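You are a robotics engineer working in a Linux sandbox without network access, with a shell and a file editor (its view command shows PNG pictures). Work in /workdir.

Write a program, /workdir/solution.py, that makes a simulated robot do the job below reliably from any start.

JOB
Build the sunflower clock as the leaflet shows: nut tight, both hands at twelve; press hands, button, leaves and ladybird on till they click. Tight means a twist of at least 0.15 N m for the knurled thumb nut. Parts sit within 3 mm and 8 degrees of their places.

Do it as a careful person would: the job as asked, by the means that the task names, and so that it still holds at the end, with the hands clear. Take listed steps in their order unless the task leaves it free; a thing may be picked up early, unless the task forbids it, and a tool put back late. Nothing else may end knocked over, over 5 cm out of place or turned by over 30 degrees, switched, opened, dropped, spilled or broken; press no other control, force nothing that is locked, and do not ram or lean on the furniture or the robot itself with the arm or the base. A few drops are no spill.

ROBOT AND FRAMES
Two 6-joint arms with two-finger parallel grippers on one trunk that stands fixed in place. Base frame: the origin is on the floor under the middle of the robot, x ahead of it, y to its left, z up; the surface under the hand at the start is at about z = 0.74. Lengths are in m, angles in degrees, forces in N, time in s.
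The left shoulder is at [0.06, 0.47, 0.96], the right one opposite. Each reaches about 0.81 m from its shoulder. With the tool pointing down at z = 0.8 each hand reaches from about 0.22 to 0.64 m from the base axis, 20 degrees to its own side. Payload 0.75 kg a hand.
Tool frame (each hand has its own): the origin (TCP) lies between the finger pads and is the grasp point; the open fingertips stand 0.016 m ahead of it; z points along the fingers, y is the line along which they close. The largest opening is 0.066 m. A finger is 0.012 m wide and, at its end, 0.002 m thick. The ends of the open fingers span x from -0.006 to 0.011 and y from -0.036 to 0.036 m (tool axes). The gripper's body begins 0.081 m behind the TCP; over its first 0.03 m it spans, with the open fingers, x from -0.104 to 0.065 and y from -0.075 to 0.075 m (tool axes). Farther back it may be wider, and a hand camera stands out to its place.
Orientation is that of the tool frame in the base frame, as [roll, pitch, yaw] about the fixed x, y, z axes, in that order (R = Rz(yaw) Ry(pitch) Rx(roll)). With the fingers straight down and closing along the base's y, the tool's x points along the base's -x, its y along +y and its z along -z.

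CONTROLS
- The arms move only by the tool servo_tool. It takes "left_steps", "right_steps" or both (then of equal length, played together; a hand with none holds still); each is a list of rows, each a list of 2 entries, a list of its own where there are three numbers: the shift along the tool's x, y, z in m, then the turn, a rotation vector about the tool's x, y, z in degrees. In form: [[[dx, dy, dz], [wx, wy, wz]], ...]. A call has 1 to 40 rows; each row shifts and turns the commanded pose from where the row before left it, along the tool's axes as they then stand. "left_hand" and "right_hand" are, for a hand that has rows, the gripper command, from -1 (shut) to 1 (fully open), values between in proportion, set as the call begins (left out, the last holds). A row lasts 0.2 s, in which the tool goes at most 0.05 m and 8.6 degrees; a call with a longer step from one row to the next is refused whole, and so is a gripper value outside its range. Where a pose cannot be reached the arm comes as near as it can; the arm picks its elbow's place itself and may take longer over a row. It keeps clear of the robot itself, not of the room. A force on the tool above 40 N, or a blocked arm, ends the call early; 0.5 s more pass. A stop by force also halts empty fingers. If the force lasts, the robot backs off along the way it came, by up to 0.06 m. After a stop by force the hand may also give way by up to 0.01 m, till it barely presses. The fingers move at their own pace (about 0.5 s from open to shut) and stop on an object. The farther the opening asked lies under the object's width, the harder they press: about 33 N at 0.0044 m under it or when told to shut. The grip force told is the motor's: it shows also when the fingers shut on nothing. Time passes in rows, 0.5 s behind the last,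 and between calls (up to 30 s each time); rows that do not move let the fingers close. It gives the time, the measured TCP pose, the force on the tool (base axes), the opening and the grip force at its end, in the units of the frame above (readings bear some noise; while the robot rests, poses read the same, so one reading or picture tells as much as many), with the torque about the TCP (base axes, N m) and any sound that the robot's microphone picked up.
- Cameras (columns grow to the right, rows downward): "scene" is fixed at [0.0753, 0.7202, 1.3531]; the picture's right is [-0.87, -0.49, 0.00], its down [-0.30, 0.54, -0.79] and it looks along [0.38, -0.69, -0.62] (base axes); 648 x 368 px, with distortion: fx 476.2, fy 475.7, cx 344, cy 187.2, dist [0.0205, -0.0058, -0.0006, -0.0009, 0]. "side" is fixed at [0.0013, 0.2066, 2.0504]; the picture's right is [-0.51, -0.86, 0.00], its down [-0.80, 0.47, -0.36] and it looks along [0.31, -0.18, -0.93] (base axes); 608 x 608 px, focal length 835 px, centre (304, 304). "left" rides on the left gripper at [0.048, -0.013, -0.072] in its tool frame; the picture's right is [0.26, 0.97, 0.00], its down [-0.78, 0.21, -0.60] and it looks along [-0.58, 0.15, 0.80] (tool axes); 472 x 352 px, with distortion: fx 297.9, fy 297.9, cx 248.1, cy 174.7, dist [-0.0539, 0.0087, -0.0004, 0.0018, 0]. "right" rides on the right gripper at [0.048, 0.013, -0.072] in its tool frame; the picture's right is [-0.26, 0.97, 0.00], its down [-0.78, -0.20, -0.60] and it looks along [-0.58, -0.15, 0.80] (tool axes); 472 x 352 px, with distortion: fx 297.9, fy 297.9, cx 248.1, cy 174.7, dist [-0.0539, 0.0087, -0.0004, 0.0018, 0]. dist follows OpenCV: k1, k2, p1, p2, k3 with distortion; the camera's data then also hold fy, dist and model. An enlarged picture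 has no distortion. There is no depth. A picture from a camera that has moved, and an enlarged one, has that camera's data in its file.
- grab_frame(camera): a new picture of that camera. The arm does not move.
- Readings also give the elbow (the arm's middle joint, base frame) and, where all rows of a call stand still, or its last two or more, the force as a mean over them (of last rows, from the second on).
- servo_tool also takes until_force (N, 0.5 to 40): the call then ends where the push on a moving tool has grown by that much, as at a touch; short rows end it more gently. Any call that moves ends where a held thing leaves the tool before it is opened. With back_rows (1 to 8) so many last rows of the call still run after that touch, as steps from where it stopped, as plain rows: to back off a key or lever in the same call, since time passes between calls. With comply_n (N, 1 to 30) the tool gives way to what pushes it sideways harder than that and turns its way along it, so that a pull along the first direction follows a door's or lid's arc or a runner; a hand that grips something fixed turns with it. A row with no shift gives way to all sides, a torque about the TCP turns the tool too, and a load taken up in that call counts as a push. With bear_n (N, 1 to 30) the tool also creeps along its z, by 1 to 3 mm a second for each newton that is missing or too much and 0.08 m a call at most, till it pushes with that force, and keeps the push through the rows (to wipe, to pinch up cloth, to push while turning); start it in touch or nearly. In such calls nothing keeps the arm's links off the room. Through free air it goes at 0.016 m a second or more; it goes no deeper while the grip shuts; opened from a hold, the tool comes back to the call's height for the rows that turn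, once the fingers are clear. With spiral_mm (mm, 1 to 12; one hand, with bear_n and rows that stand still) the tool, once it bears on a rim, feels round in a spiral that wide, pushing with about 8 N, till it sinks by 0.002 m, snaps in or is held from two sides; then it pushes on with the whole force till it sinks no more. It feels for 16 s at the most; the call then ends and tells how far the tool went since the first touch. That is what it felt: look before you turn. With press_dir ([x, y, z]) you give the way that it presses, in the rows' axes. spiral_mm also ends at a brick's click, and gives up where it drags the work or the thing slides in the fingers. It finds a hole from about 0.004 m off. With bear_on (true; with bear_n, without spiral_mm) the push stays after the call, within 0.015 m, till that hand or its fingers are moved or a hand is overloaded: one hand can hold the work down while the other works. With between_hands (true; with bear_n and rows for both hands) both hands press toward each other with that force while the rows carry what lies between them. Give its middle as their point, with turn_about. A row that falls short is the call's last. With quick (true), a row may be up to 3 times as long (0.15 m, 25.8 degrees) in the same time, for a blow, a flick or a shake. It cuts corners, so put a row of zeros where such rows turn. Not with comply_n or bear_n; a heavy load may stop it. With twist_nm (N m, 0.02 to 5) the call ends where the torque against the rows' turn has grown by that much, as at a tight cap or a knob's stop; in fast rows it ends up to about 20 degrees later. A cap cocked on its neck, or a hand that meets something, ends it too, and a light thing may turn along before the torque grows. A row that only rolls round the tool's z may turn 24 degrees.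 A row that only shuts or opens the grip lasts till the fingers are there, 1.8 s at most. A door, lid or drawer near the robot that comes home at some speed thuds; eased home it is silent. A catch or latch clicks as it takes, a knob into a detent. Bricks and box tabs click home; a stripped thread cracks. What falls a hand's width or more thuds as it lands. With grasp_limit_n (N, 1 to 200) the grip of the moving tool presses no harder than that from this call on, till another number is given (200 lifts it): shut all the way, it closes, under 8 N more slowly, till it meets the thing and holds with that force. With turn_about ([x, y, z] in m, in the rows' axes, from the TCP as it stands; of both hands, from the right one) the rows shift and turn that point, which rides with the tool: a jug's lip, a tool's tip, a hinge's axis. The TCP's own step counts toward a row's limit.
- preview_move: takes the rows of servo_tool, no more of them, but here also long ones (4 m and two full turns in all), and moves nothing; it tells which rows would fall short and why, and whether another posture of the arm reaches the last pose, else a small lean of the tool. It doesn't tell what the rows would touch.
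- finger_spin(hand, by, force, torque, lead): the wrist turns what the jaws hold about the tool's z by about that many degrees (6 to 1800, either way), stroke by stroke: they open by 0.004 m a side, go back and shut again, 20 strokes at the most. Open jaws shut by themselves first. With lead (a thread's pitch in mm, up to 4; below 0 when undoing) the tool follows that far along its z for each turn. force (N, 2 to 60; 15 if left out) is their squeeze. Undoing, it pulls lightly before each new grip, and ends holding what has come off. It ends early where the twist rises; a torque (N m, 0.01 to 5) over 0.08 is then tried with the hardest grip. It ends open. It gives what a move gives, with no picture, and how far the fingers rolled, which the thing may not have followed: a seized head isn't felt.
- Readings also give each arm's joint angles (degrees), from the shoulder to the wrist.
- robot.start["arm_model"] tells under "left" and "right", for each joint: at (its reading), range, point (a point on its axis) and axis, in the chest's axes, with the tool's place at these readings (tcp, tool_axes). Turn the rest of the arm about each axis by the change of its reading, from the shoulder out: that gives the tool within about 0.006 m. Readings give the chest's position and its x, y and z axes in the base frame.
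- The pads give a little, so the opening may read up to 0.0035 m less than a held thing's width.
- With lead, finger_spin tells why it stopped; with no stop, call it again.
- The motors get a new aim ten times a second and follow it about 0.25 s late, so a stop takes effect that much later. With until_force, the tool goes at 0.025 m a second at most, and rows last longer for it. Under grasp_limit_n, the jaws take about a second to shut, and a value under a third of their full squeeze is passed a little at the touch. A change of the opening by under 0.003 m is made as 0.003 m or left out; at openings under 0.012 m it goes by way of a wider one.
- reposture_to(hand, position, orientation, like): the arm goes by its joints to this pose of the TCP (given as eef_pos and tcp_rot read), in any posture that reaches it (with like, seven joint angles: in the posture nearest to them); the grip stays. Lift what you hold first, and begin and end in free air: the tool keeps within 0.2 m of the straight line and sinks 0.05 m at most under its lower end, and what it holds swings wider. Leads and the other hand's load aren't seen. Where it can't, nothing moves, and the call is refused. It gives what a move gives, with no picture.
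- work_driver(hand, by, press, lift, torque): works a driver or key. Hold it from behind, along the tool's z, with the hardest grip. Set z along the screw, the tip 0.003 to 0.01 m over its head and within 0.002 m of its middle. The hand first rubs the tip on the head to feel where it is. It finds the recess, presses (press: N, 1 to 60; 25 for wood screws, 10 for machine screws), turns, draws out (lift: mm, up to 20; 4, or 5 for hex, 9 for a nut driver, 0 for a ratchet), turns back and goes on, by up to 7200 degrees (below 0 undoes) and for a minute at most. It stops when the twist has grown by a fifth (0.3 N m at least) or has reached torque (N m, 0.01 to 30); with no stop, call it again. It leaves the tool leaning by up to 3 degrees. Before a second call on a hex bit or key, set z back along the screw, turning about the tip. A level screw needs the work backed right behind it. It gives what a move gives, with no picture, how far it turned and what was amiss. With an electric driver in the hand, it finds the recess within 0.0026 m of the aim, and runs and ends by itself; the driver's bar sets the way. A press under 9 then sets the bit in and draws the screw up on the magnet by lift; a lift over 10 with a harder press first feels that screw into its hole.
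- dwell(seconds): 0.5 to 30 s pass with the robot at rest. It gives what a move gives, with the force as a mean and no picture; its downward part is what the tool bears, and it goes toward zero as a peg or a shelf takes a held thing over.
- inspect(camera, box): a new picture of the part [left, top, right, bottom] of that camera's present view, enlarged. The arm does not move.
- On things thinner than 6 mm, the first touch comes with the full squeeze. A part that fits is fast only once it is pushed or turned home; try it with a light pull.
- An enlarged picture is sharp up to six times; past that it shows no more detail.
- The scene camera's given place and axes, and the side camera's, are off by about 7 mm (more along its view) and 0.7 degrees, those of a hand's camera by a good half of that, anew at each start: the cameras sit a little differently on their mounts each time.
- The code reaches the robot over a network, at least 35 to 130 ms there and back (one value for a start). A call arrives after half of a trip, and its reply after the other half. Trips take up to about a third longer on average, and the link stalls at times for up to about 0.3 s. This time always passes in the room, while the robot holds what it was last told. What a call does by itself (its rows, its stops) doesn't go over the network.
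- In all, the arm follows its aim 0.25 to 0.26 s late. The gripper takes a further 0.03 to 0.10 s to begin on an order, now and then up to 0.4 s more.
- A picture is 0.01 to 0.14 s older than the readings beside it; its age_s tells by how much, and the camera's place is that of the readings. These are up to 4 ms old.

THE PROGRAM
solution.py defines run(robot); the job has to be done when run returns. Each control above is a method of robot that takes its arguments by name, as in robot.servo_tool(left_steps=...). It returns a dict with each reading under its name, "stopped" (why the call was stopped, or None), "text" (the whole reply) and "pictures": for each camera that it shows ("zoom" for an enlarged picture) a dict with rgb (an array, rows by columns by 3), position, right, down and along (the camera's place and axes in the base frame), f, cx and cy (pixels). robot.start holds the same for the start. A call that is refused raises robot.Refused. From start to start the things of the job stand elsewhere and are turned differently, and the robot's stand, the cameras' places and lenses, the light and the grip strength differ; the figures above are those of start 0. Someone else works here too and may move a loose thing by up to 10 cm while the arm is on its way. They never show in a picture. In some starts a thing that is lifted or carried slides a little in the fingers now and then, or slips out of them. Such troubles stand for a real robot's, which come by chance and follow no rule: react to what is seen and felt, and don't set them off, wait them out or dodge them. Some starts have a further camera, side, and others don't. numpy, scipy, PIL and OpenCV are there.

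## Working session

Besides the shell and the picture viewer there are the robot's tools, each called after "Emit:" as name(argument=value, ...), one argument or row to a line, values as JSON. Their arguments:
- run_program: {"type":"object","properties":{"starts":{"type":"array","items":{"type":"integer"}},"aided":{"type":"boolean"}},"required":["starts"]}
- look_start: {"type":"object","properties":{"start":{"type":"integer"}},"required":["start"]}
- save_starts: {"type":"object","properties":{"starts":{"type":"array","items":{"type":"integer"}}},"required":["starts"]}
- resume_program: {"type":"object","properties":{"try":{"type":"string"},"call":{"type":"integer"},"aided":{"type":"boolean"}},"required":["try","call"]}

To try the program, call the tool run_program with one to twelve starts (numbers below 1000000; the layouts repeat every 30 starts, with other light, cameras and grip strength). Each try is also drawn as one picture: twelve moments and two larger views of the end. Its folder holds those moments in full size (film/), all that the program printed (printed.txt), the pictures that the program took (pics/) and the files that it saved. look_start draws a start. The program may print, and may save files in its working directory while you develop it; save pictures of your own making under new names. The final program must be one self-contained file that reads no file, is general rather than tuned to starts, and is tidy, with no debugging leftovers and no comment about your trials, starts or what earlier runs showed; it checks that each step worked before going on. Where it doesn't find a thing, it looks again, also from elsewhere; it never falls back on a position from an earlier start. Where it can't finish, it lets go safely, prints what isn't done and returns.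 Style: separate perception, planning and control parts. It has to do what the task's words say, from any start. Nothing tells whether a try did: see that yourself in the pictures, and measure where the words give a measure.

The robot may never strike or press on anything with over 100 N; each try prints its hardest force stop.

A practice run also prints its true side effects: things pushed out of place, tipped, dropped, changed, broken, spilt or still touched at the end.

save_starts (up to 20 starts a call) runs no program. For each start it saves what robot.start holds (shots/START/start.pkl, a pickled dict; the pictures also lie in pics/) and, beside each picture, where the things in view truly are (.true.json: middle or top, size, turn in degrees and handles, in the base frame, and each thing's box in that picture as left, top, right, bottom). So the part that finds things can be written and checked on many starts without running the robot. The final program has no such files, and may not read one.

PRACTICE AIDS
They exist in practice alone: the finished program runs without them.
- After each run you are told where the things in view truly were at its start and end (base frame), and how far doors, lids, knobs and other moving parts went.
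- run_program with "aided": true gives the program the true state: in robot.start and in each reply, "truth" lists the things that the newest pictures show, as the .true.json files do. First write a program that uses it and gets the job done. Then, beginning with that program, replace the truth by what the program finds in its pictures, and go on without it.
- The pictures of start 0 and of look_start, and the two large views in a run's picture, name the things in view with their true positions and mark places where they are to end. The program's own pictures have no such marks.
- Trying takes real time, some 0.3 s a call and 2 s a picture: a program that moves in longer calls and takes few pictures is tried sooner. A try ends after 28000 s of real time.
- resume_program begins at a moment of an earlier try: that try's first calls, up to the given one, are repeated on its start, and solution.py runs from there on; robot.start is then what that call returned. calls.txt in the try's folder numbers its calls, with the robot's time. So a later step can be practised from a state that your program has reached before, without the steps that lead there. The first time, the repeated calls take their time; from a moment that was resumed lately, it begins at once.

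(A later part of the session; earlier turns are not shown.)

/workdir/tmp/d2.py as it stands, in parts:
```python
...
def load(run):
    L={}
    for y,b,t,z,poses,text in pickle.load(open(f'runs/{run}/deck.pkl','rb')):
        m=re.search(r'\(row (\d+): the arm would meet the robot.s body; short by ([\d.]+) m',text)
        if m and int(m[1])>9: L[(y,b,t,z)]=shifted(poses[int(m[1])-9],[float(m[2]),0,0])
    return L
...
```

Emit:
run_program(
  starts=[2092,2032,2006,2018,2019,2020,2021,2022,2024,2026,2027,2029],
  aided=true,
)

```text
start 2092: the program ran to its end; ended at 1998 s after 1744 calls; force stops 0; side effects: none; picture: runs/045_start2092/film.png
truly, at the start (base frame, m): clock stalk middle [0.418, 0.078, 0.787], turned -15.0 degrees; large petal ring middle [0.376, 0.309, 0.745], turned -169.0 degrees; numbered petal ring middle [0.422, -0.157, 0.745], turned -178.0 degrees; seed disc middle [0.573, 0.315, 0.746], turned 120.0 degrees; knurled thumb nut middle [0.279, -0.055, 0.745], turned 174.0 degrees; short hour hand middle [0.2, -0.159, 0.745], turned 7.0 degrees; long minute hand middle [0.296, -0.221, 0.745], turned -169.0 degrees; centre button middle [0.521, 0.083, 0.747], turned -73.0 degrees; leaf pair middle [0.231, 0.246, 0.746], turned -80.0 degrees; foam ladybird middle [0.299, 0.137, 0.749], turned -146.0 degrees; spire middle [0.232, 0.435, 0.758], turned -90.0 degrees; leaflet middle [0.665, 0.007, 0.873], turned -91.0 degrees; onion dome middle [0.282, 0.505, 0.77], turned -90.0 degrees
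truly, at the end (base frame, m): clock stalk middle [0.299, 0.057, 0.787], turned -171.0 degrees; large petal ring middle [0.308, 0.0, 0.767], turned -171.0 degrees; numbered petal ring middle [0.308, 0.0, 0.778], turned -171.0 degrees; seed disc middle [0.308, 0.0, 0.79], turned -35.0 degrees; knurled thumb nut middle [0.308, 0.0, 0.801], turned -99.0 degrees; short hour hand middle [0.31, -0.016, 0.814], turned -171.0 degrees; long minute hand middle [0.312, -0.027, 0.824], turned -171.0 degrees; centre button middle [0.308, 0.0, 0.836], turned -48.0 degrees; leaf pair middle [0.29, 0.111, 0.768], turned -172.0 degrees; foam ladybird middle [0.285, 0.142, 0.771], turned 3.0 degrees; onion dome middle [0.282, 0.505, 0.77], turned -90.0 degrees; lotus petal middle [0.408, -0.599, 0.788], turned -90.0 degrees; flower urn middle [0.237, 0.585, 0.776], turned -90.0 degrees; spire middle [0.232, 0.435, 0.758], turned -90.0 degrees; lotus petal middle [0.408, -0.675, 0.788], turned -90.0 degrees; pavilion roof middle [0.432, 0.495, 0.763], turned -86.0 degrees
Setback: a move has ended early.
The clock is built.
calls 1744 real 2552 cpu 250

start 2032: the program ran to its end; ended at 1953 s after 1563 calls; force stops 0; side effects: none; picture: runs/045_start2032/film.png
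truly, at the start (base frame, m): clock stalk middle [0.418, 0.078, 0.787], turned -15.0 degrees; large petal ring middle [0.376, 0.309, 0.745], turned -169.0 degrees; numbered petal ring middle [0.422, -0.157, 0.745], turned -178.0 degrees; seed disc middle [0.573, 0.315, 0.746], turned 120.0 degrees; knurled thumb nut middle [0.279, -0.055, 0.745], turned 174.0 degrees; short hour hand middle [0.2, -0.159, 0.745], turned 7.0 degrees; long minute hand middle [0.296, -0.221, 0.745], turned -169.0 degrees; centre button middle [0.521, 0.083, 0.747], turned -73.0 degrees; leaf pair middle [0.231, 0.246, 0.746], turned -80.0 degrees; foam ladybird middle [0.299, 0.137, 0.749], turned -146.0 degrees; leaflet middle [0.665, 0.007, 0.873], turned -91.0 degrees; spire middle [0.232, 0.435, 0.758], turned -90.0 degrees; pavilion roof middle [0.432, 0.495, 0.763], turned -86.0 degrees; onion dome middle [0.282, 0.505, 0.77], turned -90.0 degrees
truly, at the end (base frame, m): clock stalk middle [0.299, 0.065, 0.787], turned -172.0 degrees; large petal ring middle [0.307, 0.008, 0.767], turned -169.0 degrees; numbered petal ring middle [0.307, 0.008, 0.778], turned -169.0 degrees; seed disc middle [0.308, 0.008, 0.789], turned -113.0 degrees; knurled thumb nut middle [0.307, 0.008, 0.8], turned 93.0 degrees; short hour hand middle [0.309, -0.008, 0.814], turned -171.0 degrees; long minute hand middle [0.312, -0.019, 0.824], turned -170.0 degrees; centre button middle [0.307, 0.008, 0.836], turned -37.0 degrees; leaf pair middle [0.291, 0.119, 0.768], turned 2.0 degrees; foam ladybird middle [0.286, 0.15, 0.771], turned -57.0 degrees; onion dome middle [0.282, 0.505, 0.77], turned -90.0 degrees; lotus petal middle [0.408, -0.599, 0.788], turned -90.0 degrees; flower urn middle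 [0.237, 0.585, 0.776], turned -90.0 degrees; spire middle [0.232, 0.435, 0.758], turned -90.0 degrees; lotus petal middle [0.408, -0.675, 0.788], turned -90.0 degrees; pavilion roof middle [0.432, 0.495, 0.763], turned -86.0 degrees
The clock is built.
calls 1563 real 2625 cpu 288

start 2006: the program ran to its end; ended at 1797 s after 1499 calls; force stops 0; side effects: none; picture: runs/045_start2006/film.png
truly, at the start (base frame, m): clock stalk middle [0.481, -0.027, 0.787], turned -94.0 degrees; large petal ring middle [0.612, 0.183, 0.745], turned 85.0 degrees; numbered petal ring middle [0.608, -0.235, 0.745], turned -9.0 degrees; seed disc middle [0.462, 0.118, 0.746], turned -48.0 degrees; knurled thumb nut middle [0.49, -0.145, 0.745], turned -87.0 degrees; short hour hand middle [0.399, -0.189, 0.745], turned 174.0 degrees; long minute hand middle [0.447, -0.279, 0.745], turned 118.0 degrees; centre button middle [0.347, -0.089, 0.747], turned -22.0 degrees; leaf pair middle [0.337, 0.195, 0.746], turned 63.0 degrees; foam ladybird middle [0.555, -0.117, 0.749], turned 140.0 degrees; spire middle [0.382, 0.335, 0.758], turned -90.0 degrees; onion dome middle [0.432, 0.405, 0.77], turned -90.0 degrees; lotus petal middle [0.558, -0.699, 0.788], turned -90.0 degrees
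truly, at the end (base frame, m): clock stalk middle [0.332, 0.054, 0.787], turned -171.0 degrees; large petal ring middle [0.341, -0.002, 0.767], turned -171.0 degrees; numbered petal ring middle [0.341, -0.002, 0.778], turned -171.0 degrees; seed disc middle [0.341, -0.002, 0.79], turned 7.0 degrees; knurled thumb nut middle [0.341, -0.003, 0.801], turned -2.0 degrees; short hour hand middle [0.343, -0.018, 0.814], turned -171.0 degrees; long minute hand middle [0.346, -0.03, 0.824], turned -170.0 degrees; centre button middle [0.341, -0.003, 0.836], turned -61.0 degrees; leaf pair middle [0.323, 0.108, 0.768], turned 8.0 degrees; foam ladybird middle [0.318, 0.14, 0.771], turned 90.0 degrees; onion dome middle [0.432, 0.405, 0.77], turned -90.0 degrees; spire middle [0.382, 0.335, 0.758], turned -90.0 degrees; pavilion floor middle [0.527, 0.62, 0.754], turned -90.0 degrees; lotus petal middle [0.558, -0.699, 0.788], turned -90.0 degrees; pavilion roof middle [0.582, 0.395, 0.763], turned -86.0 degrees
Setback: the stalk is not where it was.
The clock is built.
calls 1499 real 2358 cpu 216

start 2018: the program ran to its end; ended at 1533 s after 1249 calls; force stops 0; side effects: none; picture: runs/045_start2018/film.png
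truly, at the start (base frame, m): clock stalk middle [0.333, 0.072, 0.787], turned 96.0 degrees; large petal ring middle [0.53, 0.243, 0.745], turned -72.0 degrees; numbered petal ring middle [0.531, -0.153, 0.745], turned -174.0 degrees; seed disc middle [0.517, 0.086, 0.746], turned 32.0 degrees; knurled thumb nut middle [0.303, -0.045, 0.745], turned 1.0 degrees; short hour hand middle [0.352, -0.06, 0.745], turned -163.0 degrees; long minute hand middle [0.373, -0.17, 0.745], turned 132.0 degrees; centre button middle [0.614, 0.006, 0.747], turned 47.0 degrees; leaf pair middle [0.298, 0.291, 0.746], turned -29.0 degrees; foam ladybird middle [0.509, -0.027, 0.749], turned -62.0 degrees; spire middle [0.282, 0.435, 0.758], turned -90.0 degrees
truly, at the end (base frame, m): clock stalk middle [0.307, 0.051, 0.787], turned -165.0 degrees; large petal ring middle [0.321, -0.005, 0.767], turned -166.0 degrees; numbered petal ring middle [0.321, -0.005, 0.778], turned -166.0 degrees; seed disc middle [0.321, -0.005, 0.79], turned -29.0 degrees; knurled thumb nut middle [0.321, -0.005, 0.801], turned -151.0 degrees; short hour hand middle [0.325, -0.02, 0.814], turned -167.0 degrees; long minute hand middle [0.328, -0.031, 0.824], turned -166.0 degrees; centre button middle [0.321, -0.005, 0.836], turned 14.0 degrees; leaf pair middle [0.293, 0.104, 0.768], turned -166.0 degrees; foam ladybird middle [0.285, 0.135, 0.771], turned -102.0 degrees; onion dome middle [0.332, 0.505, 0.77], turned -90.0 degrees; spire middle [0.282, 0.435, 0.758], turned -90.0 degrees; lotus petal middle [0.458, -0.599, 0.788], turned -90.0 degrees; lotus petal middle [0.458, -0.675, 0.788], turned -90.0 degrees; pavilion roof middle [0.482, 0.495, 0.763], turned -86.0 degrees; lotus petal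 middle [0.458, -0.751, 0.788], turned -90.0 degrees
The clock is built.
calls 1249 real 2023 cpu 180

start 2019: the program ran to its end; ended at 2861 s after 2547 calls; force stops 0; side effects: none; picture: runs/045_start2019/film.png
truly, at the start (base frame, m): clock stalk middle [0.359, 0.074, 0.787], turned -101.0 degrees; large petal ring middle [0.457, 0.265, 0.745], turned 57.0 degrees; numbered petal ring middle [0.409, -0.279, 0.745], turned -165.0 degrees; seed disc middle [0.436, -0.122, 0.746], turned -81.0 degrees; knurled thumb nut middle [0.427, -0.055, 0.745], turned -77.0 degrees; short hour hand middle [0.257, -0.043, 0.745], turned 167.0 degrees; long minute hand middle [0.254, -0.148, 0.745], turned -171.0 degrees; centre button middle [0.313, -0.042, 0.747], turned -95.0 degrees; leaf pair middle [0.262, 0.272, 0.746], turned 88.0 degrees; foam ladybird middle [0.527, 0.02, 0.749], turned -23.0 degrees; spire middle [0.282, 0.435, 0.758], turned -90.0 degrees; onion dome middle [0.332, 0.505, 0.77], turned -90.0 degrees; pavilion roof middle [0.482, 0.495, 0.763], turned -86.0 degrees; leaflet middle [0.754, 0.094, 0.873], turned -84.0 degrees
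truly, at the end (base frame, m): clock stalk middle [0.302, 0.059, 0.787], turned -168.0 degrees; large petal ring middle [0.315, 0.003, 0.767], turned -168.0 degrees; numbered petal ring middle [0.314, 0.003, 0.778], turned -168.0 degrees; seed disc middle [0.314, 0.003, 0.79], turned -174.0 degrees; knurled thumb nut middle [0.314, 0.003, 0.801], turned -28.0 degrees; short hour hand middle [0.26, 0.178, 0.748], turned -93.0 degrees; long minute hand middle [0.254, -0.148, 0.745], turned -171.0 degrees; centre button middle [0.297, -0.12, 0.747], turned -103.0 degrees; leaf pair middle [0.262, 0.272, 0.746], turned 88.0 degrees; foam ladybird middle [0.527, 0.02, 0.749], turned -23.0 degrees; flower urn middle [0.287, 0.585, 0.776], turned -90.0 degrees; onion dome middle [0.332, 0.505, 0.77], turned -90.0 degrees; spire middle [0.282, 0.435, 0.758], turned -90.0 degrees; lotus petal middle [0.458, -0.599, 0.788], turned -90.0 degrees; lotus petal middle [0.458, -0.675, 0.788], turned -90.0 degrees; pavilion roof middle [0.482, 0.495, 0.763], turned -86.0 degrees
Setback: the hour hand is not where it was.
Setback: the hour hand is not to be seen.
Setback: the hour hand is not to be seen.
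Setback: the hour hand is not to be seen.
Setback: the hour hand is not to be seen.
Setback: the hour hand is not to be seen.
Not done: hour hand, minute hand, button, leaf pair, ladybird.
calls 2547 real 3064 cpu 335

start 2020: the program ran to its end; ended at 1661 s after 1267 calls; force stops 0; side effects: none; picture: runs/045_start2020/film.png
truly, at the start (base frame, m): clock stalk middle [0.439, 0.056, 0.787], turned -88.0 degrees; large petal ring middle [0.472, 0.261, 0.745], turned -175.0 degrees; numbered petal ring middle [0.53, -0.223, 0.745], turned 172.0 degrees; seed disc middle [0.264, 0.074, 0.746], turned 39.0 degrees; knurled thumb nut middle [0.449, -0.063, 0.745], turned -90.0 degrees; short hour hand middle [0.237, -0.11, 0.745], turned 114.0 degrees; long minute hand middle [0.39, -0.125, 0.745], turned 6.0 degrees; centre button middle [0.341, -0.07, 0.747], turned 38.0 degrees; leaf pair middle [0.309, 0.241, 0.746], turned 112.0 degrees; foam ladybird middle [0.58, 0.123, 0.749], turned 144.0 degrees; spire middle [0.282, 0.435, 0.758], turned -90.0 degrees
truly, at the end (base frame, m): clock stalk middle [0.315, 0.054, 0.787], turned -171.0 degrees; large petal ring middle [0.325, -0.003, 0.767], turned -170.0 degrees; numbered petal ring middle [0.324, -0.003, 0.778], turned -171.0 degrees; seed disc middle [0.325, -0.003, 0.79], turned -40.0 degrees; knurled thumb nut middle [0.324, -0.003, 0.801], turned -124.0 degrees; short hour hand middle [0.327, -0.018, 0.814], turned -170.0 degrees; long minute hand middle [0.329, -0.03, 0.824], turned -170.0 degrees; centre button middle [0.324, -0.003, 0.836], turned -118.0 degrees; leaf pair middle [0.306, 0.108, 0.768], turned 9.0 degrees; foam ladybird middle [0.301, 0.139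, 0.771], turned 93.0 degrees; onion dome middle [0.332, 0.505, 0.77], turned -90.0 degrees; spire middle [0.282, 0.435, 0.758], turned -90.0 degrees; lotus petal middle [0.458, -0.599, 0.788], turned -90.0 degrees; lotus petal middle [0.458, -0.675, 0.788], turned -90.0 degrees; pavilion roof middle [0.482, 0.495, 0.763], turned -86.0 degrees; lotus petal middle [0.458, -0.751, 0.788], turned -90.0 degrees
The clock is built.
calls 1267 real 2274 cpu 241

start 2021: the program ran to its end; ended at 2067 s after 1613 calls; force stops 0; side effects: none; picture: runs/045_start2021/film.png
truly, at the start (base frame, m): clock stalk middle [0.355, 0.05, 0.787], turned -90.0 degrees; large petal ring middle [0.525, 0.277, 0.745], turned -53.0 degrees; numbered petal ring middle [0.539, -0.103, 0.745], turned 74.0 degrees; seed disc middle [0.27, 0.334, 0.746], turned -100.0 degrees; knurled thumb nut middle [0.412, -0.061, 0.745], turned -111.0 degrees; short hour hand middle [0.392, -0.181, 0.745], turned 170.0 degrees; long minute hand middle [0.266, -0.178, 0.745], turned 47.0 degrees; centre button middle [0.32, -0.069, 0.747], turned -176.0 degrees; leaf pair middle [0.323, 0.197, 0.746], turned 13.0 degrees; foam ladybird middle [0.258, 0.123, 0.749], turned -85.0 degrees; spire middle [0.282, 0.435, 0.758], turned -90.0 degrees; onion dome middle [0.332, 0.505, 0.77], turned -90.0 degrees; pavilion roof middle [0.482, 0.495, 0.763], turned -86.0 degrees; leaflet middle [0.772, 0.105, 0.873], turned -87.0 degrees
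truly, at the end (base frame, m): clock stalk middle [0.289, 0.048, 0.787], turned -172.0 degrees; large petal ring middle [0.296, -0.01, 0.767], turned -172.0 degrees; numbered petal ring middle [0.297, -0.01, 0.778], turned -172.0 degrees; seed disc middle [0.297, -0.009, 0.79], turned -23.0 degrees; knurled thumb nut middle [0.297, -0.009, 0.801], turned -91.0 degrees; short hour hand middle [0.299, -0.025, 0.814], turned -174.0 degrees; long minute hand middle [0.3, -0.036, 0.824], turned -174.0 degrees; centre button middle [0.297, -0.009, 0.836], turned -160.0 degrees; leaf pair middle [0.282, 0.102, 0.768], turned 7.0 degrees; foam ladybird middle [0.278, 0.134, 0.771], turned 73.0 degrees; flower urn middle [0.287, 0.585, 0.776], turned -90.0 degrees; onion dome middle [0.332, 0.505, 0.77], turned -90.0 degrees; spire middle [0.282, 0.435, 0.758], turned -90.0 degrees; lotus petal middle [0.458, -0.599, 0.788], turned -90.0 degrees; lotus petal middle [0.458, -0.675, 0.788], turned -90.0 degrees; pavilion roof middle [0.482, 0.495, 0.763], turned -86.0 degrees
Setback: the numbered petal ring is lost from sight.
The clock is built.
calls 1613 real 2908 cpu 351

start 2022: the program ran to its end; ended at 1350 s after 1065 calls; force stops 0; side effects: none; picture: runs/045_start2022/film.png
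truly, at the start (base frame, m): clock stalk middle [0.379, 0.222, 0.787], turned -72.0 degrees; large petal ring middle [0.544, 0.407, 0.745], turned 80.0 degrees; numbered petal ring middle [0.529, 0.025, 0.745], turned -149.0 degrees; seed disc middle [0.547, 0.22, 0.746], turned 180.0 degrees; knurled thumb nut middle [0.297, 0.038, 0.745], turned -46.0 degrees; short hour hand middle [0.311, -0.1, 0.745], turned -61.0 degrees; long minute hand middle [0.252, -0.105, 0.745], turned 179.0 degrees; centre button middle [0.231, 0.179, 0.747], turned -16.0 degrees; leaf pair middle [0.265, 0.39, 0.746], turned -112.0 degrees; foam ladybird middle [0.357, 0.395, 0.749], turned 53.0 degrees; spire middle [0.282, 0.535, 0.758], turned -90.0 degrees; onion dome middle [0.332, 0.605, 0.77], turned -90.0 degrees; pavilion roof middle [0.482, 0.595, 0.763], turned -86.0 degrees; flower urn middle [0.287, 0.685, 0.776], turned -90.0 degrees
truly, at the end (base frame, m): clock stalk middle [0.307, 0.073, 0.787], turned -165.0 degrees; large petal ring middle [0.322, 0.018, 0.767], turned -165.0 degrees; numbered petal ring middle [0.322, 0.017, 0.778], turned -165.0 degrees; seed disc middle [0.322, 0.018, 0.79], turned -76.0 degrees; knurled thumb nut middle [0.322, 0.018, 0.801], turned 100.0 degrees; short hour hand middle [0.326, 0.002, 0.814], turned -166.0 degrees; long minute hand middle [0.328, -0.009, 0.824], turned -167.0 degrees; centre button middle [0.322, 0.018, 0.836], turned 160.0 degrees; leaf pair middle [0.293, 0.126, 0.768], turned -165.0 degrees; foam ladybird middle [0.284, 0.157, 0.771], turned 175.0 degrees; lotus petal middle [0.458, -0.499, 0.788], turned -90.0 degrees; spire middle [0.282, 0.535, 0.758], turned -90.0 degrees; lotus petal middle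 [0.458, -0.575, 0.788], turned -90.0 degrees; onion dome middle [0.332, 0.605, 0.77], turned -90.0 degrees; lotus petal middle [0.458, -0.651, 0.788], turned -90.0 degrees; flower urn middle [0.287, 0.685, 0.776], turned -90.0 degrees
The clock is built.
calls 1065 real 1892 cpu 141

start 2024: the program ran to its end; ended at 1580 s after 1215 calls; force stops 0; side effects: none; picture: runs/045_start2024/film.png
truly, at the start (base frame, m): clock stalk middle [0.374, 0.099, 0.787], turned 86.0 degrees; large petal ring middle [0.528, 0.341, 0.745], turned -96.0 degrees; numbered petal ring middle [0.507, -0.178, 0.745], turned 5.0 degrees; seed disc middle [0.371, 0.215, 0.746], turned -155.0 degrees; knurled thumb nut middle [0.466, -0.052, 0.745], turned -74.0 degrees; short hour hand middle [0.328, -0.038, 0.745], turned 104.0 degrees; long minute hand middle [0.314, -0.155, 0.745], turned 18.0 degrees; centre button middle [0.234, -0.013, 0.747], turned 159.0 degrees; leaf pair middle [0.256, 0.249, 0.746], turned -112.0 degrees; foam ladybird middle [0.494, 0.014, 0.749], turned 157.0 degrees; spire middle [0.282, 0.485, 0.758], turned -90.0 degrees
truly, at the end (base frame, m): clock stalk middle [0.319, 0.054, 0.787], turned -168.0 degrees; large petal ring middle [0.331, -0.002, 0.767], turned -168.0 degrees; numbered petal ring middle [0.331, -0.002, 0.778], turned -168.0 degrees; seed disc middle [0.331, -0.002, 0.79], turned -57.0 degrees; knurled thumb nut middle [0.331, -0.002, 0.801], turned -54.0 degrees; short hour hand middle [0.334, -0.017, 0.814], turned -168.0 degrees; long minute hand middle [0.337, -0.029, 0.824], turned -168.0 degrees; centre button middle [0.331, -0.002, 0.836], turned 153.0 degrees; leaf pair middle [0.307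, 0.108, 0.768], turned 11.0 degrees; foam ladybird middle [0.3, 0.139, 0.771], turned 77.0 degrees; onion dome middle [0.332, 0.555, 0.77], turned -90.0 degrees; spire middle [0.282, 0.485, 0.758], turned -90.0 degrees; lotus petal middle [0.458, -0.549, 0.788], turned -90.0 degrees; lotus petal middle [0.458, -0.625, 0.788], turned -90.0 degrees; pavilion roof middle [0.482, 0.545, 0.763], turned -86.0 degrees; lotus petal middle [0.458, -0.701, 0.788], turned -90.0 degrees
The clock is built.
calls 1215 real 2194 cpu 197

start 2026: the program ran to its end; ended at 1666 s after 1360 calls; force stops 0; side effects: none; picture: runs/045_start2026/film.png
truly, at the start (base frame, m): clock stalk middle [0.402, 0.109, 0.787], turned -83.0 degrees; large petal ring middle [0.525, 0.365, 0.745], turned 63.0 degrees; numbered petal ring middle [0.508, -0.074, 0.745], turned 74.0 degrees; seed disc middle [0.37, 0.294, 0.746], turned -91.0 degrees; knurled thumb nut middle [0.319, 0.003, 0.745], turned 36.0 degrees; short hour hand middle [0.248, -0.011, 0.745], turned 100.0 degrees; long minute hand middle [0.266, -0.104, 0.745], turned -42.0 degrees; centre button middle [0.374, -0.062, 0.747], turned 163.0 degrees; leaf pair middle [0.258, 0.324, 0.746], turned -97.0 degrees; foam ladybird middle [0.358, 0.234, 0.749], turned 120.0 degrees; spire middle [0.282, 0.535, 0.758], turned -90.0 degrees; onion dome middle [0.332, 0.605, 0.77], turned -90.0 degrees
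truly, at the end (base frame, m): clock stalk middle [0.293, 0.065, 0.787], turned -176.0 degrees; large petal ring middle [0.298, 0.009, 0.767], turned -176.0 degrees; numbered petal ring middle [0.297, 0.009, 0.778], turned -176.0 degrees; seed disc middle [0.297, 0.008, 0.79], turned 140.0 degrees; knurled thumb nut middle [0.297, 0.008, 0.801], turned 119.0 degrees; short hour hand middle [0.298, -0.008, 0.814], turned -175.0 degrees; long minute hand middle [0.299, -0.019, 0.824], turned -176.0 degrees; centre button middle [0.297, 0.008, 0.836], turned 9.0 degrees; leaf pair middle [0.288, 0.12, 0.768], turned 5.0 degrees; foam ladybird middle [0.286, 0.152, 0.771], turned -101.0 degrees; lotus petal middle [0.458, -0.499, 0.788], turned -90.0 degrees; spire middle [0.282, 0.535, 0.758], turned -90.0 degrees; lotus petal middle [0.458, -0.575, 0.788], turned -90.0 degrees; onion dome middle [0.332, 0.605, 0.77], turned -90.0 degrees; lotus petal middle [0.458, -0.651, 0.788], turned -90.0 degrees; pavilion roof middle [0.482, 0.595, 0.763], turned -86.0 degrees
Setback: the seed disc is lost from sight.
The clock is built.
calls 1360 real 2393 cpu 252

start 2027: the program ran to its end; ended at 1826 s after 1535 calls; force stops 0; side effects: none; picture: runs/045_start2027/film.png
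truly, at the start (base frame, m): clock stalk middle [0.346, 0.136, 0.787], turned -81.0 degrees; large petal ring middle [0.523, 0.381, 0.745], turned -91.0 degrees; numbered petal ring middle [0.493, -0.043, 0.745], turned 22.0 degrees; seed disc middle [0.387, 0.298, 0.746], turned -54.0 degrees; knurled thumb nut middle [0.318, 0.042, 0.745], turned -66.0 degrees; short hour hand middle [0.289, -0.03, 0.745], turned 60.0 degrees; long minute hand middle [0.303, -0.144, 0.745], turned 119.0 degrees; centre button middle [0.44, 0.235, 0.747], turned -84.0 degrees; leaf pair middle [0.353, 0.445, 0.746], turned -165.0 degrees; foam ladybird middle [0.284, 0.275, 0.749], turned -70.0 degrees; spire middle [0.282, 0.535, 0.758], turned -90.0 degrees; leaflet middle [0.742, 0.106, 0.873], turned -97.0 degrees; onion dome middle [0.332, 0.605, 0.77], turned -90.0 degrees
truly, at the end (base frame, m): clock stalk middle [0.304, 0.054, 0.787], turned -170.0 degrees; large petal ring middle [0.314, -0.002, 0.767], turned -171.0 degrees; numbered petal ring middle [0.314, -0.002, 0.778], turned -170.0 degrees; seed disc middle [0.314, -0.002, 0.79], turned 28.0 degrees; knurled thumb nut middle [0.314, -0.002, 0.801], turned 86.0 degrees; short hour hand middle [0.317, -0.018, 0.814], turned -171.0 degrees; long minute hand middle [0.319, -0.029, 0.824], turned -170.0 degrees; centre button middle [0.314, -0.002, 0.836], turned -125.0 degrees; leaf pair middle [0.293, 0.108, 0.768], turned -171.0 degrees; foam ladybird middle [0.288, 0.139, 0.771], turned 60.0 degrees; lotus petal middle [0.458, -0.499, 0.788], turned -90.0 degrees; lotus petal middle [0.458, -0.575, 0.788], turned -90.0 degrees; spire middle [0.282, 0.535, 0.758], turned -90.0 degrees; onion dome middle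 [0.332, 0.605, 0.77], turned -90.0 degrees; lotus petal middle [0.458, -0.651, 0.788], turned -90.0 degrees; flower urn middle [0.287, 0.685, 0.776], turned -90.0 degrees
Setback: the hour hand is lost from sight.
Setback: the large petal ring has slid.
Setback: a move has ended early.
The clock is built.
calls 1535 real 2505 cpu 216

start 2029: the program ran to its end; ended at 1645 s after 1372 calls; force stops 0; side effects: none; picture: runs/045_start2029/film.png
truly, at the start (base frame, m): clock stalk middle [0.439, 0.008, 0.787], turned -90.0 degrees; large petal ring middle [0.568, 0.185, 0.745], turned 28.0 degrees; numbered petal ring middle [0.546, -0.211, 0.745], turned 84.0 degrees; seed disc middle [0.321, 0.168, 0.746], turned 63.0 degrees; knurled thumb nut middle [0.393, -0.115, 0.745], turned -30.0 degrees; short hour hand middle [0.398, -0.208, 0.745], turned -142.0 degrees; long minute hand middle [0.302, -0.139, 0.745], turned -18.0 degrees; centre button middle [0.293, -0.069, 0.747], turned 61.0 degrees; leaf pair middle [0.332, 0.306, 0.746], turned 27.0 degrees; foam ladybird middle [0.429, 0.226, 0.749], turned -84.0 degrees
truly, at the end (base frame, m): clock stalk middle [0.336, 0.06, 0.787], turned -166.0 degrees; large petal ring middle [0.35, 0.004, 0.767], turned -165.0 degrees; numbered petal ring middle [0.35, 0.004, 0.778], turned -166.0 degrees; seed disc middle [0.35, 0.004, 0.79], turned 170.0 degrees; knurled thumb nut middle [0.35, 0.004, 0.801], turned -107.0 degrees; short hour hand middle [0.354, -0.011, 0.814], turned -168.0 degrees; long minute hand middle [0.356, -0.022, 0.824], turned -167.0 degrees; centre button middle [0.35, 0.004, 0.836], turned 32.0 degrees; leaf pair middle [0.323, 0.113, 0.768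], turned 13.0 degrees; foam ladybird middle [0.315, 0.144, 0.771], turned 14.0 degrees; flower urn middle [0.337, 0.535, 0.776], turned -90.0 degrees; onion dome middle [0.382, 0.455, 0.77], turned -90.0 degrees; spire middle [0.332, 0.385, 0.758], turned -90.0 degrees; lotus petal middle [0.508, -0.649, 0.788], turned -90.0 degrees; pavilion roof middle [0.532, 0.445, 0.763], turned -86.0 degrees; pavilion floor middle [0.477, 0.67, 0.754], turned -90.0 degrees
Setback: the stalk is not where it was.
The clock is built.
calls 1372 real 2219 cpu 205
```

```bash
cd /workdir; f=runs/045_start2019/log.txt; grep -n -E '>> (step|relay|take|set_down|let_go|survey|drag)|!!|found|truth|STOP.*(left the|force)' $f | cut -c1-230 | sed -n 1,75p
```

```text
9:[12] >> survey
30:[237]    found stal 0.93/2 larg 0.96/4 numb 0.95/4 seed 0.92/1 thum 0.87/2 hour 0.91/1 minu 0.88/3 butt 1.00/1 leaf 0.89/4 lady 0.89/2 offsets [ 1.6  0.5 -0.3 -3.4 -1.2  3.3] [-1.2 -0.3  0.6  2.5  0.5 -0.2]
31:[237] >> step large petal ring
33:[237] >> relay hour hand
34:[237] >> take hour hand left tilt 0 cost 2.3
56:[262] >> set_down hour hand left tilt 0 cost 2.3
62:[268] >> relay button
63:[268] >> take button right tilt 0 cost 0.8
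92:[298] >> set_down button right tilt 0 cost 0.8
98:[304] >> take stalk left tilt 0 cost 1.8
121:[328] >> set_down stalk left tilt 0 cost 1.8
127:[334] >> take large petal ring left tilt 0 cost 0.0
182:[401]    truth stalk [317.86   2.4  740.  ] -166.00 tilt 0 mine [318.4    1.64 740.  ] -167.08
183:[401]    truth large petal ring [-0.28 -0.55 22.  ] 0.0 tilt 0 age 0 mine [-0.55  0.05 22.02] -0.1 0.1
184:[401] >> step numbered petal ring
186:[401] >> take numbered petal ring right tilt 0 cost 3.0
256:[483]    truth stalk [316.89   3.17 740.  ] -167.00 tilt 0 mine [317.12   3.37 740.  ] -167.31
257:[483]    truth numbered petal ring [-0.29 -0.79 33.  ] 0.0 tilt 0 age 0 mine [ 0.38  0.14 32.32] -0.3 0.1
258:[483] >> step seed disc
260:[483] >> take seed disc right tilt 0 cost 1.4
342:[576]    truth stalk [318.86   4.4  740.  ] -166.00 tilt 0 mine [318.32   4.79 740.  ] -167.41
343:[576]    truth seed disc [-0.04  0.42 44.  ] -6.0 tilt 0 age 0 mine [-0.48  0.5  43.75] 76.5 0.3
344:[576] >> step thumb nut
346:[576] >> take thumb nut right tilt 0 cost 1.6
416:[654]    truth stalk [317.89   3.17 740.  ] -167.00 tilt 0 mine [318.6    3.91 739.99] -167.53
417:[654]    truth thumb nut [-0.07  0.19 61.  ] -120.0 tilt 0 age 0 mine [-0.04  0.02 60.76] -45.2 0.8
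418:[654] >> step thumb nut
420:[654] >> take stalk left tilt 42 cost 0.0 
549:[785] >> let_go right
553:[788] >> let_go left
557:[792]    truth stalk [313.91   2.95 740.  ] -168.00 tilt 0 mine [315.48   5.99 740.  ] -167.09
558:[792]    truth thumb nut [-0.09 -0.03 56.  ] 140.0 tilt 0 age 0 mine [ 0.  0. 56.] -54.1 0.0
559:[792] >> step hour hand
561:[792] >> take hour hand left tilt 0 cost 0.8
569:[801] !! setback take the hour hand is not where it was
570:[802]    truth stalk [313.91   2.95 740.  ] -168.00 tilt 0 mine [315.48   5.99 740.  ] -167.09
571:[802]    truth hour hand [  31.8  -186.57   -3.  ] 75.0 tilt 90 age 0 mine [345.39 165.88 740.  ] -151.6 0.0
572:[802] >> let_go left
576:[805] >> let_go right
580:[808] >> survey
641:[1135]    found stal 0.81/0 hour 0.00/1763 minu 0.99/2 butt 0.92/1 leaf 0.85/3 lady 0.87/2 offsets [ 1.6  0.5 -0.3 -3.4 -1.2  3.3] [-1.2 -0.3  0.6  2.5  0.5 -0.2]
642:[1135] >> step hour hand
644:[1135] !! setback step the hour hand is not to be seen
645:[1136]    truth stalk [313.91   2.95 740.  ] -168.00 tilt 0 mine [314.24   3.09 740.  ] -168.47
646:[1136]    truth hour hand [  31.8  -186.57   -3.  ] 75.0 tilt 90 age 0 mine [    0.     0. -1000.] 0.0 0.0
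647:[1136] >> let_go left
651:[1139] >> let_go right
655:[1142] >> survey
714:[1483]    found stal 0.82/1 hour 0.00/1763 minu 0.98/2 butt 1.00/1 leaf 0.85/4 lady 0.87/2 offsets [ 1.6  0.5 -0.3 -3.4 -1.2  3.3] [-1.2 -0.3  0.6  2.5  0.5 -0.2]
715:[1483] >> step hour hand
717:[1483] !! setback step the hour hand is not to be seen
718:[1484]    truth stalk [313.91   2.95 740.  ] -168.00 tilt 0 mine [314.26   3.42 740.  ] -168.48
719:[1484]    truth hour hand [  31.8  -186.57   -3.  ] 75.0 tilt 90 age 0 mine [    0.     0. -1000.] 0.0 0.0
720:[1484] >> let_go left
724:[1487] >> let_go right
728:[1490] >> survey
787:[1835]    found stal 0.81/0 hour 0.00/1763 minu 0.98/2 butt 1.00/2 leaf 0.89/2 lady 0.89/2 offsets [ 1.6  0.5 -0.3 -3.4 -1.2  3.3] [-1.2 -0.3  0.6  2.5  0.5 -0.2]
788:[1835] >> step hour hand
790:[1835] !! setback step the hour hand is not to be seen
791:[1836]    truth stalk [313.91   2.95 740.  ] -168.00 tilt 0 mine [314.38   2.89 740.  ] -168.47
792:[1836]    truth hour hand [  31.8  -186.57   -3.  ] 75.0 tilt 90 age 0 mine [    0.     0. -1000.] 0.0 0.0
793:[1836] >> let_go left
797:[1839] >> let_go right
801:[1842] >> survey
860:[2187]    found stal 0.81/0 hour 0.00/1763 minu 0.86/2 butt 1.00/2 leaf 0.90/3 lady 0.87/2 offsets [ 1.6  0.5 -0.3 -3.4 -1.2  3.3] [-1.2 -0.3  0.6  2.5  0.5 -0.2]
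861:[2187] >> step hour hand
863:[2187] !! setback step the hour hand is not to be seen
864:[2188]    truth stalk [313.91   2.95 740.  ] -168.00 tilt 0 mine [314.04   3.05 740.  ] -168.54
865:[2188]    truth hour hand [  31.8  -186.57   -3.  ] 75.0 tilt 90 age 0 mine [    0.     0. -1000.] 0.0 0.0
866:[2188] >> let_go left
870:[2191] >> let_go right
874:[2194] >> survey
933:[2539]    found stal 0.80/0 hour 0.00/1763 minu 0.89/2 butt 0.98/1 leaf 0.86/4 lady 0.89/2 offsets [ 1.6  0.5 -0.3 -3.4 -1.2  3.3] [-1.2 -0.3  0.6  2.5  0.5 -0.2]
934:[2539] >> step hour hand
936:[2539] !! setback step the hour hand is not to be seen
```

View /workdir/runs/045_start2019/film.png

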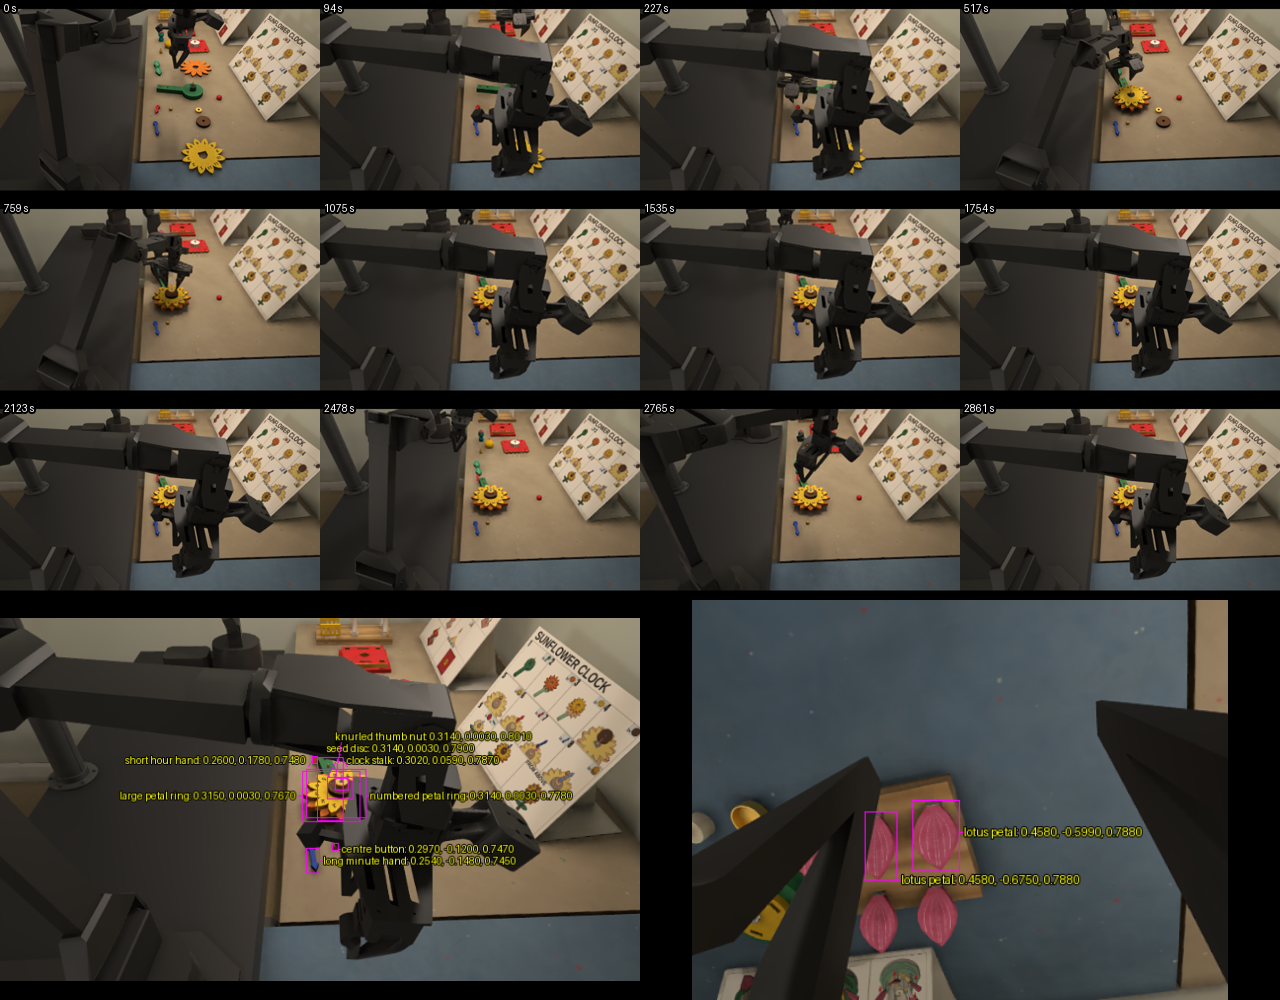

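```bash
cd /workdir; for r in 2092 2027; do echo == $r; n=$(grep -n '!!.*ended early' runs/045_start$r/log.txt | head -1 | cut -d: -f1); sed -n "$((n-7)),$((n+8))p" runs/045_start$r/log.txt | cut -c1-260; done
```

```text
== 2092
[443]   . servo_ r 2 {'right_hand': -1.0, 'grasp_limit_n': 14} t 460.80 F [0.8, 1.5, 0.6] [0.63, 1.01, 0.38] M [0.04, 0.07, -0.06] gap 48.60  
[445]   ~ sight_numbered 0.72 tries 1
[446]   . servo_ r 2  t 462.90 F [-0.2, 0.1, -3.6]  M [0.08, -0.12, 0.07] gap 48.60  
[448]   ~ sight_held_numbered 0.85 tries 1
[448]    hold [ 1.3  0.2  1.  -0.1  0.4 -0.1] gap 48.6
[449]   . repost r 0 {'hand': 'right', 'position': [0.37002277646077075, -0.16446547918749363, 0.793432223863727], 'orientation': [-178.63831282585483, 2.6557607267007697, -158.9598536446324], 'like': [45.636552678249565, 30.12807914962174, 0.0, 100.8038839539
[450]   . servo_ r 11  t 468.80 F [0.5, -0.1, -0.4]  M [0.09, -0.01, -0.02] gap 12.60 STOP stopped in row 6 (right hand): the held thing left the tool; the commanded pose is now the measured one stopped in row 6 (right hand): the held thing left the tool; the 
[450] !! setback step a move has ended early
[451]    truth stalk [313.89  11.17 740.  ] -167.00 tilt 0 mine [314.26   8.2  740.02] -167.45
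[451]    truth numbered petal ring [-19.24 188.32   0.  ] -51.0 tilt 0 age 0 mine [-56.71  -0.21  16.14] 118.2 179.4
[451] >> let_go left
[452]   . servo_ l 2 {'left_hand': 1.0} t 469.90 F [-0.4, 0.5, 0.0] [0.52, 0.38, 0.37] M [-0.04, 0.01, -0.03] gap 65.70  
[453]   . servo_ l 1  t 470.60 F [2.0, 0.7, 0.5]  M [0.01, 0.0, -0.02] gap 65.70  
[454]   . servo_ l 1  t 471.40 F [2.2, 0.9, 0.9]  M [0.07, -0.08, -0.01] gap 65.70  
[454] >> let_go right
[455]   . servo_ r 2 {'right_hand': -0.32} t 472.60 F [0.2, 0.1, -0.2] [-0.09, -0.49, -0.12] M [0.09, 0.02, 0.0] gap 23.10  
== 2027
[498]   . servo_ l 2 {'left_hand': -1.0, 'grasp_limit_n': 14} t 505.20 F [-1.0, 0.4, 0.2] [-0.58, 0.48, -0.25] M [0.0, -0.06, -0.01] gap 51.80  
[500]   ~ sight_large 0.87 tries 1
[501]   . servo_ l 1  t 507.10 F [0.5, 0.4, -3.9]  M [-0.05, -0.08, 0.01] gap 51.80  
[503]   ~ sight_held_large 0.90 tries 1
[503]    hold [ 0.   0.1  0.1  0.2  0.1 -0.1] gap 51.8
[504]   . repost l 0 {'hand': 'left', 'position': [0.5310093045790026, 0.3151474523806109, 0.8004264177576154], 'orientation': [-177.60579747436768, -2.414596381132084, -88.26582800247851], 'like': [17.616194169964032, 37.91740064887157, 0.0, 84.3549291305428,
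[505]   . servo_ l 18  t 512.30 F [3.1, -1.5, 1.1]  M [0.02, 0.12, 0.0] gap 26.20 STOP stopped in row 7 (left hand): the held thing left the tool; the commanded pose is now the measured one stopped in row 7 (left hand): the held thing left the tool; the comman
[505] !! setback step a move has ended early
[506]    truth stalk [323.89  -0.83 740.  ] -167.00 tilt 0 mine [322.34   1.14 740.  ] -166.57
[506]    truth large petal ring [-265.58 -234.09    0.  ] 87.0 tilt 0 age 0 mine [-62.96   0.13  16.1 ] 137.8 179.4
[506] >> let_go left
[507]   . servo_ l 2 {'left_hand': 0.1} t 513.50 F [-1.6, 1.4, 0.0] [-0.98, 0.59, -0.53] M [-0.02, -0.07, -0.03] gap 36.40  
[508]   . servo_ l 1  t 514.30 F [-0.1, 0.6, -2.8]  M [-0.06, -0.09, 0.04] gap 36.40  
[509]   . servo_ l 1  t 515.00 F [0.0, 0.6, -2.3]  M [-0.08, -0.1, 0.04] gap 36.40  
[509] >> let_go right
[510]   . servo_ r 2 {'right_hand': 1.0} t 516.00 F [-0.7, -0.1, -1.5] [-0.43, 0.23, 0.04] M [0.02, -0.01, 0.01] gap 66.10  
```

```bash
cd /workdir; python3 - <<'E'
import pickle,glob
last=None
for f in sorted(glob.glob('runs/045_start2019/rec/*.pkl')):
    n=int(f.split('/')[-1][:4])
    if n>830: break
    t=pickle.load(open(f,'rb'))[3].get('short hour hand')
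    if t:
        k=(tuple(t['centre']),t['yaw'],t['tilt'])
        if k!=last or 780<n: print(f.split('/')[-1],k,t['call'])
        else: seen=t['call']
        last=k
print(seen)
E
sed -n 56,62p runs/045_start2019/log.txt | cut -c1-170; sed -n 420,445p runs/045_start2019/log.txt | cut -c1-170;  sed -n 547,570p runs/045_start2019/log.txt | cut -c1-170
```

```text
0002_calibrate_.pkl ((0.257, -0.043, 0.745), 167.0, 0) 3
0257_sight_held_hour.pkl ((0.256, -0.041, 0.769), 167.0, 0) 258
0261_sight_held_hour.pkl ((0.349, 0.148, 0.767), -159.0, 1) 262
0267_sight_hour.pkl ((0.351, 0.151, 0.745), -151.0, 0) 268
0314_sight_stalk.pkl ((0.254, 0.167, 0.745), -155.0, 0) 315
0333_sight_stalk.pkl ((0.264, 0.171, 0.748), -98.0, 90) 334
0381_watch_large.pkl ((0.264, 0.171, 0.748), -99.0, 90) 384
0386_watch_large.pkl ((0.264, 0.171, 0.748), -100.0, 90) 389
0473_watch_numbered.pkl ((0.264, 0.171, 0.748), -101.0, 90) 476
0668_sight_stalk.pkl ((0.263, 0.172, 0.748), -100.0, 90) 669
0671_sight_stalk.pkl ((0.262, 0.176, 0.748), -90.0, 90) 672
0697_watch_thumb.pkl ((0.261, 0.177, 0.748), -90.0, 90) 700
0734_watch_thumb.pkl ((0.261, 0.177, 0.748), -91.0, 90) 737
0753_watch_thumb.pkl ((0.26, 0.177, 0.748), -91.0, 90) 756
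0762_watch_thumb.pkl ((0.26, 0.177, 0.748), -92.0, 90) 765
0798_sight_hour.pkl ((0.26, 0.178, 0.748), -93.0, 90) 799
0800_sight_hour.pkl ((0.26, 0.178, 0.748), -93.0, 90) 801
0814_spot_.pkl ((0.26, 0.178, 0.748), -93.0, 90) 829
774
[262] >> set_down hour hand left tilt 0 cost 2.3
[263]   . servo_ l 8  t 245.40 F [-1.9, 2.4, 11.1]  M [0.13, 0.17, 0.03] gap 15.00  
[264]   . servo_ l 1  t 246.20 F [-2.5, 1.7, -1.1]  M [-0.07, -0.07, -0.03] gap 15.00  
[265]   . servo_ l 2 {'left_hand': 0.09} t 247.40 F [-0.7, -0.5, -0.6] [-1.68, 1.46, -0.77] M [-0.05, -0.08, -0.01] gap 36.00  
[266]   . servo_ l 2  t 248.40 F [0.2, -0.5, -1.7]  M [-0.11, -0.13, 0.01] gap 36.00  
[268]   ~ sight_hour 0.86 tries 1
[268] >> relay button
[654] >> take stalk left tilt 42 cost 0.0 
[655]   . repost r 0 {'hand': 'right', 'position': [0.3174138126875169, 0.016603915521315737, 0.8668460698643061], 'orientation': [-175.87448083458398, 1.851217565092715,
[656]   . servo_ r 22  t 726.50 F [4.0, 0.1, 0.9]  M [-0.07, -0.13, -0.01] gap 34.30  
[657]   . repost l 0 {'hand': 'left', 'position': [0.20526456092371131, 0.21150724794015635, 0.8688637591387174], 'orientation': [-178.16463312638408, 19.654353194098043,
[658]   . servo_ l 25  t 733.00 F [0.2, -1.6, 1.2]  M [0.16, -0.04, 0.04] gap 66.00  
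[659]   . servo_ l 2 {'left_hand': 0.45} t 735.10 F [0.4, -1.5, 0.3] [0.49, -0.56, 1.45] M [0.19, -0.04, 0.04] gap 46.90  
[661]   ~ sight_stalk 0.74 tries 1
[662]   . servo_ l 9  t 739.00 F [-2.2, 1.4, 2.1]  M [0.11, 0.0, 0.03] gap 46.90  
[663]   . servo_ l 1  t 739.90 F [-0.7, 0.4, -1.2]  M [-0.13, 0.05, -0.07] gap 46.90  
[663]    settled [-0.3  0.1 -1.9] 1.7
[665]   ~ sight_stalk 0.68 tries 1
[666]   . servo_ l 4  t 742.70 F [-1.7, 1.3, 1.9]  M [0.1, 0.01, -0.02] gap 46.90  
[667]   . servo_ l 3  t 743.90 F [-0.1, -0.3, 1.3]  M [0.14, -0.02, 0.03] gap 46.90  
[667]    settled [ 0.2 -0.8 -0.2] 0.2
[669]   ~ sight_stalk 0.70 tries 1
[670]   . servo_ l 2 {'left_hand': -1.0, 'grasp_limit_n': 14} t 747.30 F [1.5, -0.8, 0.6] [0.46, -0.54, 0.54] M [-0.02, 0.0, -0.03] gap 29.20  
[672]   ~ sight_stalk 0.47 tries 3
[673]   . repost r 0 {'hand': 'right', 'position': [0.30256046962899075, -0.5029347679536877, 1.0651810549733465], 'orientation': [-176.9343234156561, -6.5771050906051745
[674]   . servo_ r 21  t 754.90 F [0.6, 0.6, 1.9]  M [-0.12, 0.04, -0.03] gap 34.30  
[675]   . servo_ r 2 {'right_hand': 0.21} t 756.00 F [0.3, 1.7, 2.6] [0.35, 0.79, 2.07] M [-0.08, -0.01, -0.01] gap 40.10  
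[677]   ~ sight_stalk 0.81 tries 1
[678]   . servo_ r 6  t 759.20 F [0.4, 1.9, 1.8]  M [-0.11, 0.1, 0.0] gap 40.10  
[678]    settled [-0.  -1.1 -2.9] 0.2
[678] >> stroke 
[679]   . servo_ r 19  t 763.60 F [-1.1, -1.4, -0.5]  M [0.1, -0.06, -0.02] gap 40.10  
[683]   ~ watch_thumb+stalk 0.70 0.83 0.68 0.73 tries 1
[784]   . servo_ r 39 {'twist_nm': 0.25} t 994.30 F [0.5, 1.8, -0.4]  M [0.05, 0.02, -0.13] gap 25.20 STOP stopped in row 8 (right hand): the torque grew by the amount as
[785]   . servo_ r 2 {'right_hand': 0.21} t 995.50 F [0.7, -0.3, 0.0] [-0.14, -0.19, -0.51] M [0.09, -0.01, -0.01] gap 40.10  
[785] >> let_go right
[786]   . servo_ r 2 {'right_hand': 0.52} t 996.70 F [-0.5, -0.9, -0.3] [-0.49, -0.93, -0.13] M [0.13, -0.03, 0.02] gap 50.00  
[787]   . servo_ r 1  t 997.50 F [3.6, 6.9, -1.7]  M [-0.12, 0.14, -0.03] gap 50.00  
[788]   . servo_ r 3  t 998.70 F [0.7, 0.7, -2.0]  M [0.13, -0.01, -0.01] gap 50.00  
[788] >> let_go left
[789]   . servo_ l 2 {'left_hand': 0.2} t 999.90 F [0.5, 0.4, 0.1] [0.11, 0.44, 0.08] M [-0.03, 0.0, -0.04] gap 39.40  
[790]   . servo_ l 1  t 1000.70 F [1.7, 0.3, -3.1]  M [-0.16, 0.02, 0.0] gap 39.40  
[791]   . servo_ l 9  t 1003.10 F [0.5, 0.2, -2.3]  M [0.07, -0.07, 0.11] gap 39.40  
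[792]    truth stalk [313.91   2.95 740.  ] -168.00 tilt 0 mine [315.48   5.99 740.  ] -167.09
[792]    truth thumb nut [-0.09 -0.03 56.  ] 140.0 tilt 0 age 0 mine [ 0.  0. 56.] -54.1 0.0
[792] >> step hour hand
[792] >> place_stalk hour hand
[792] >> take hour hand left tilt 0 cost 0.8
[793]   . repost r 0 {'hand': 'right', 'position': [0.3123542592433023, 0.010782539670026847, 0.8919006809484371], 'orientation': [-178.88361612140517, -3.042526781615005
[794]   . servo_ r 38  t 1012.50 F [2.9, 0.0, 0.5]  M [0.02, -0.13, 0.01] gap 50.00  
[795]   . repost l 0 {'hand': 'left', 'position': [0.283526546561411, 0.1778066154982324, 0.8945236690442651], 'orientation': [178.12793371977193, 43.86356744350339, 101.
[796]   . servo_ l 20  t 1017.90 F [1.4, -0.3, 1.5]  M [0.07, 0.08, 0.01] gap 39.40  
[797]   . servo_ l 2 {'left_hand': 0.09} t 1018.90 F [1.1, -0.2, 2.1] [0.48, -0.14, 1.33] M [0.13, 0.11, -0.01] gap 36.40  
[799]   ? FAILED sight_hour 0.07 tries 3
[801]   ? FAILED sight_hour 0.14 tries 3
[801] !! setback take the hour hand is not where it was
[802]    truth stalk [313.91   2.95 740.  ] -168.00 tilt 0 mine [315.48   5.99 740.  ] -167.09
```

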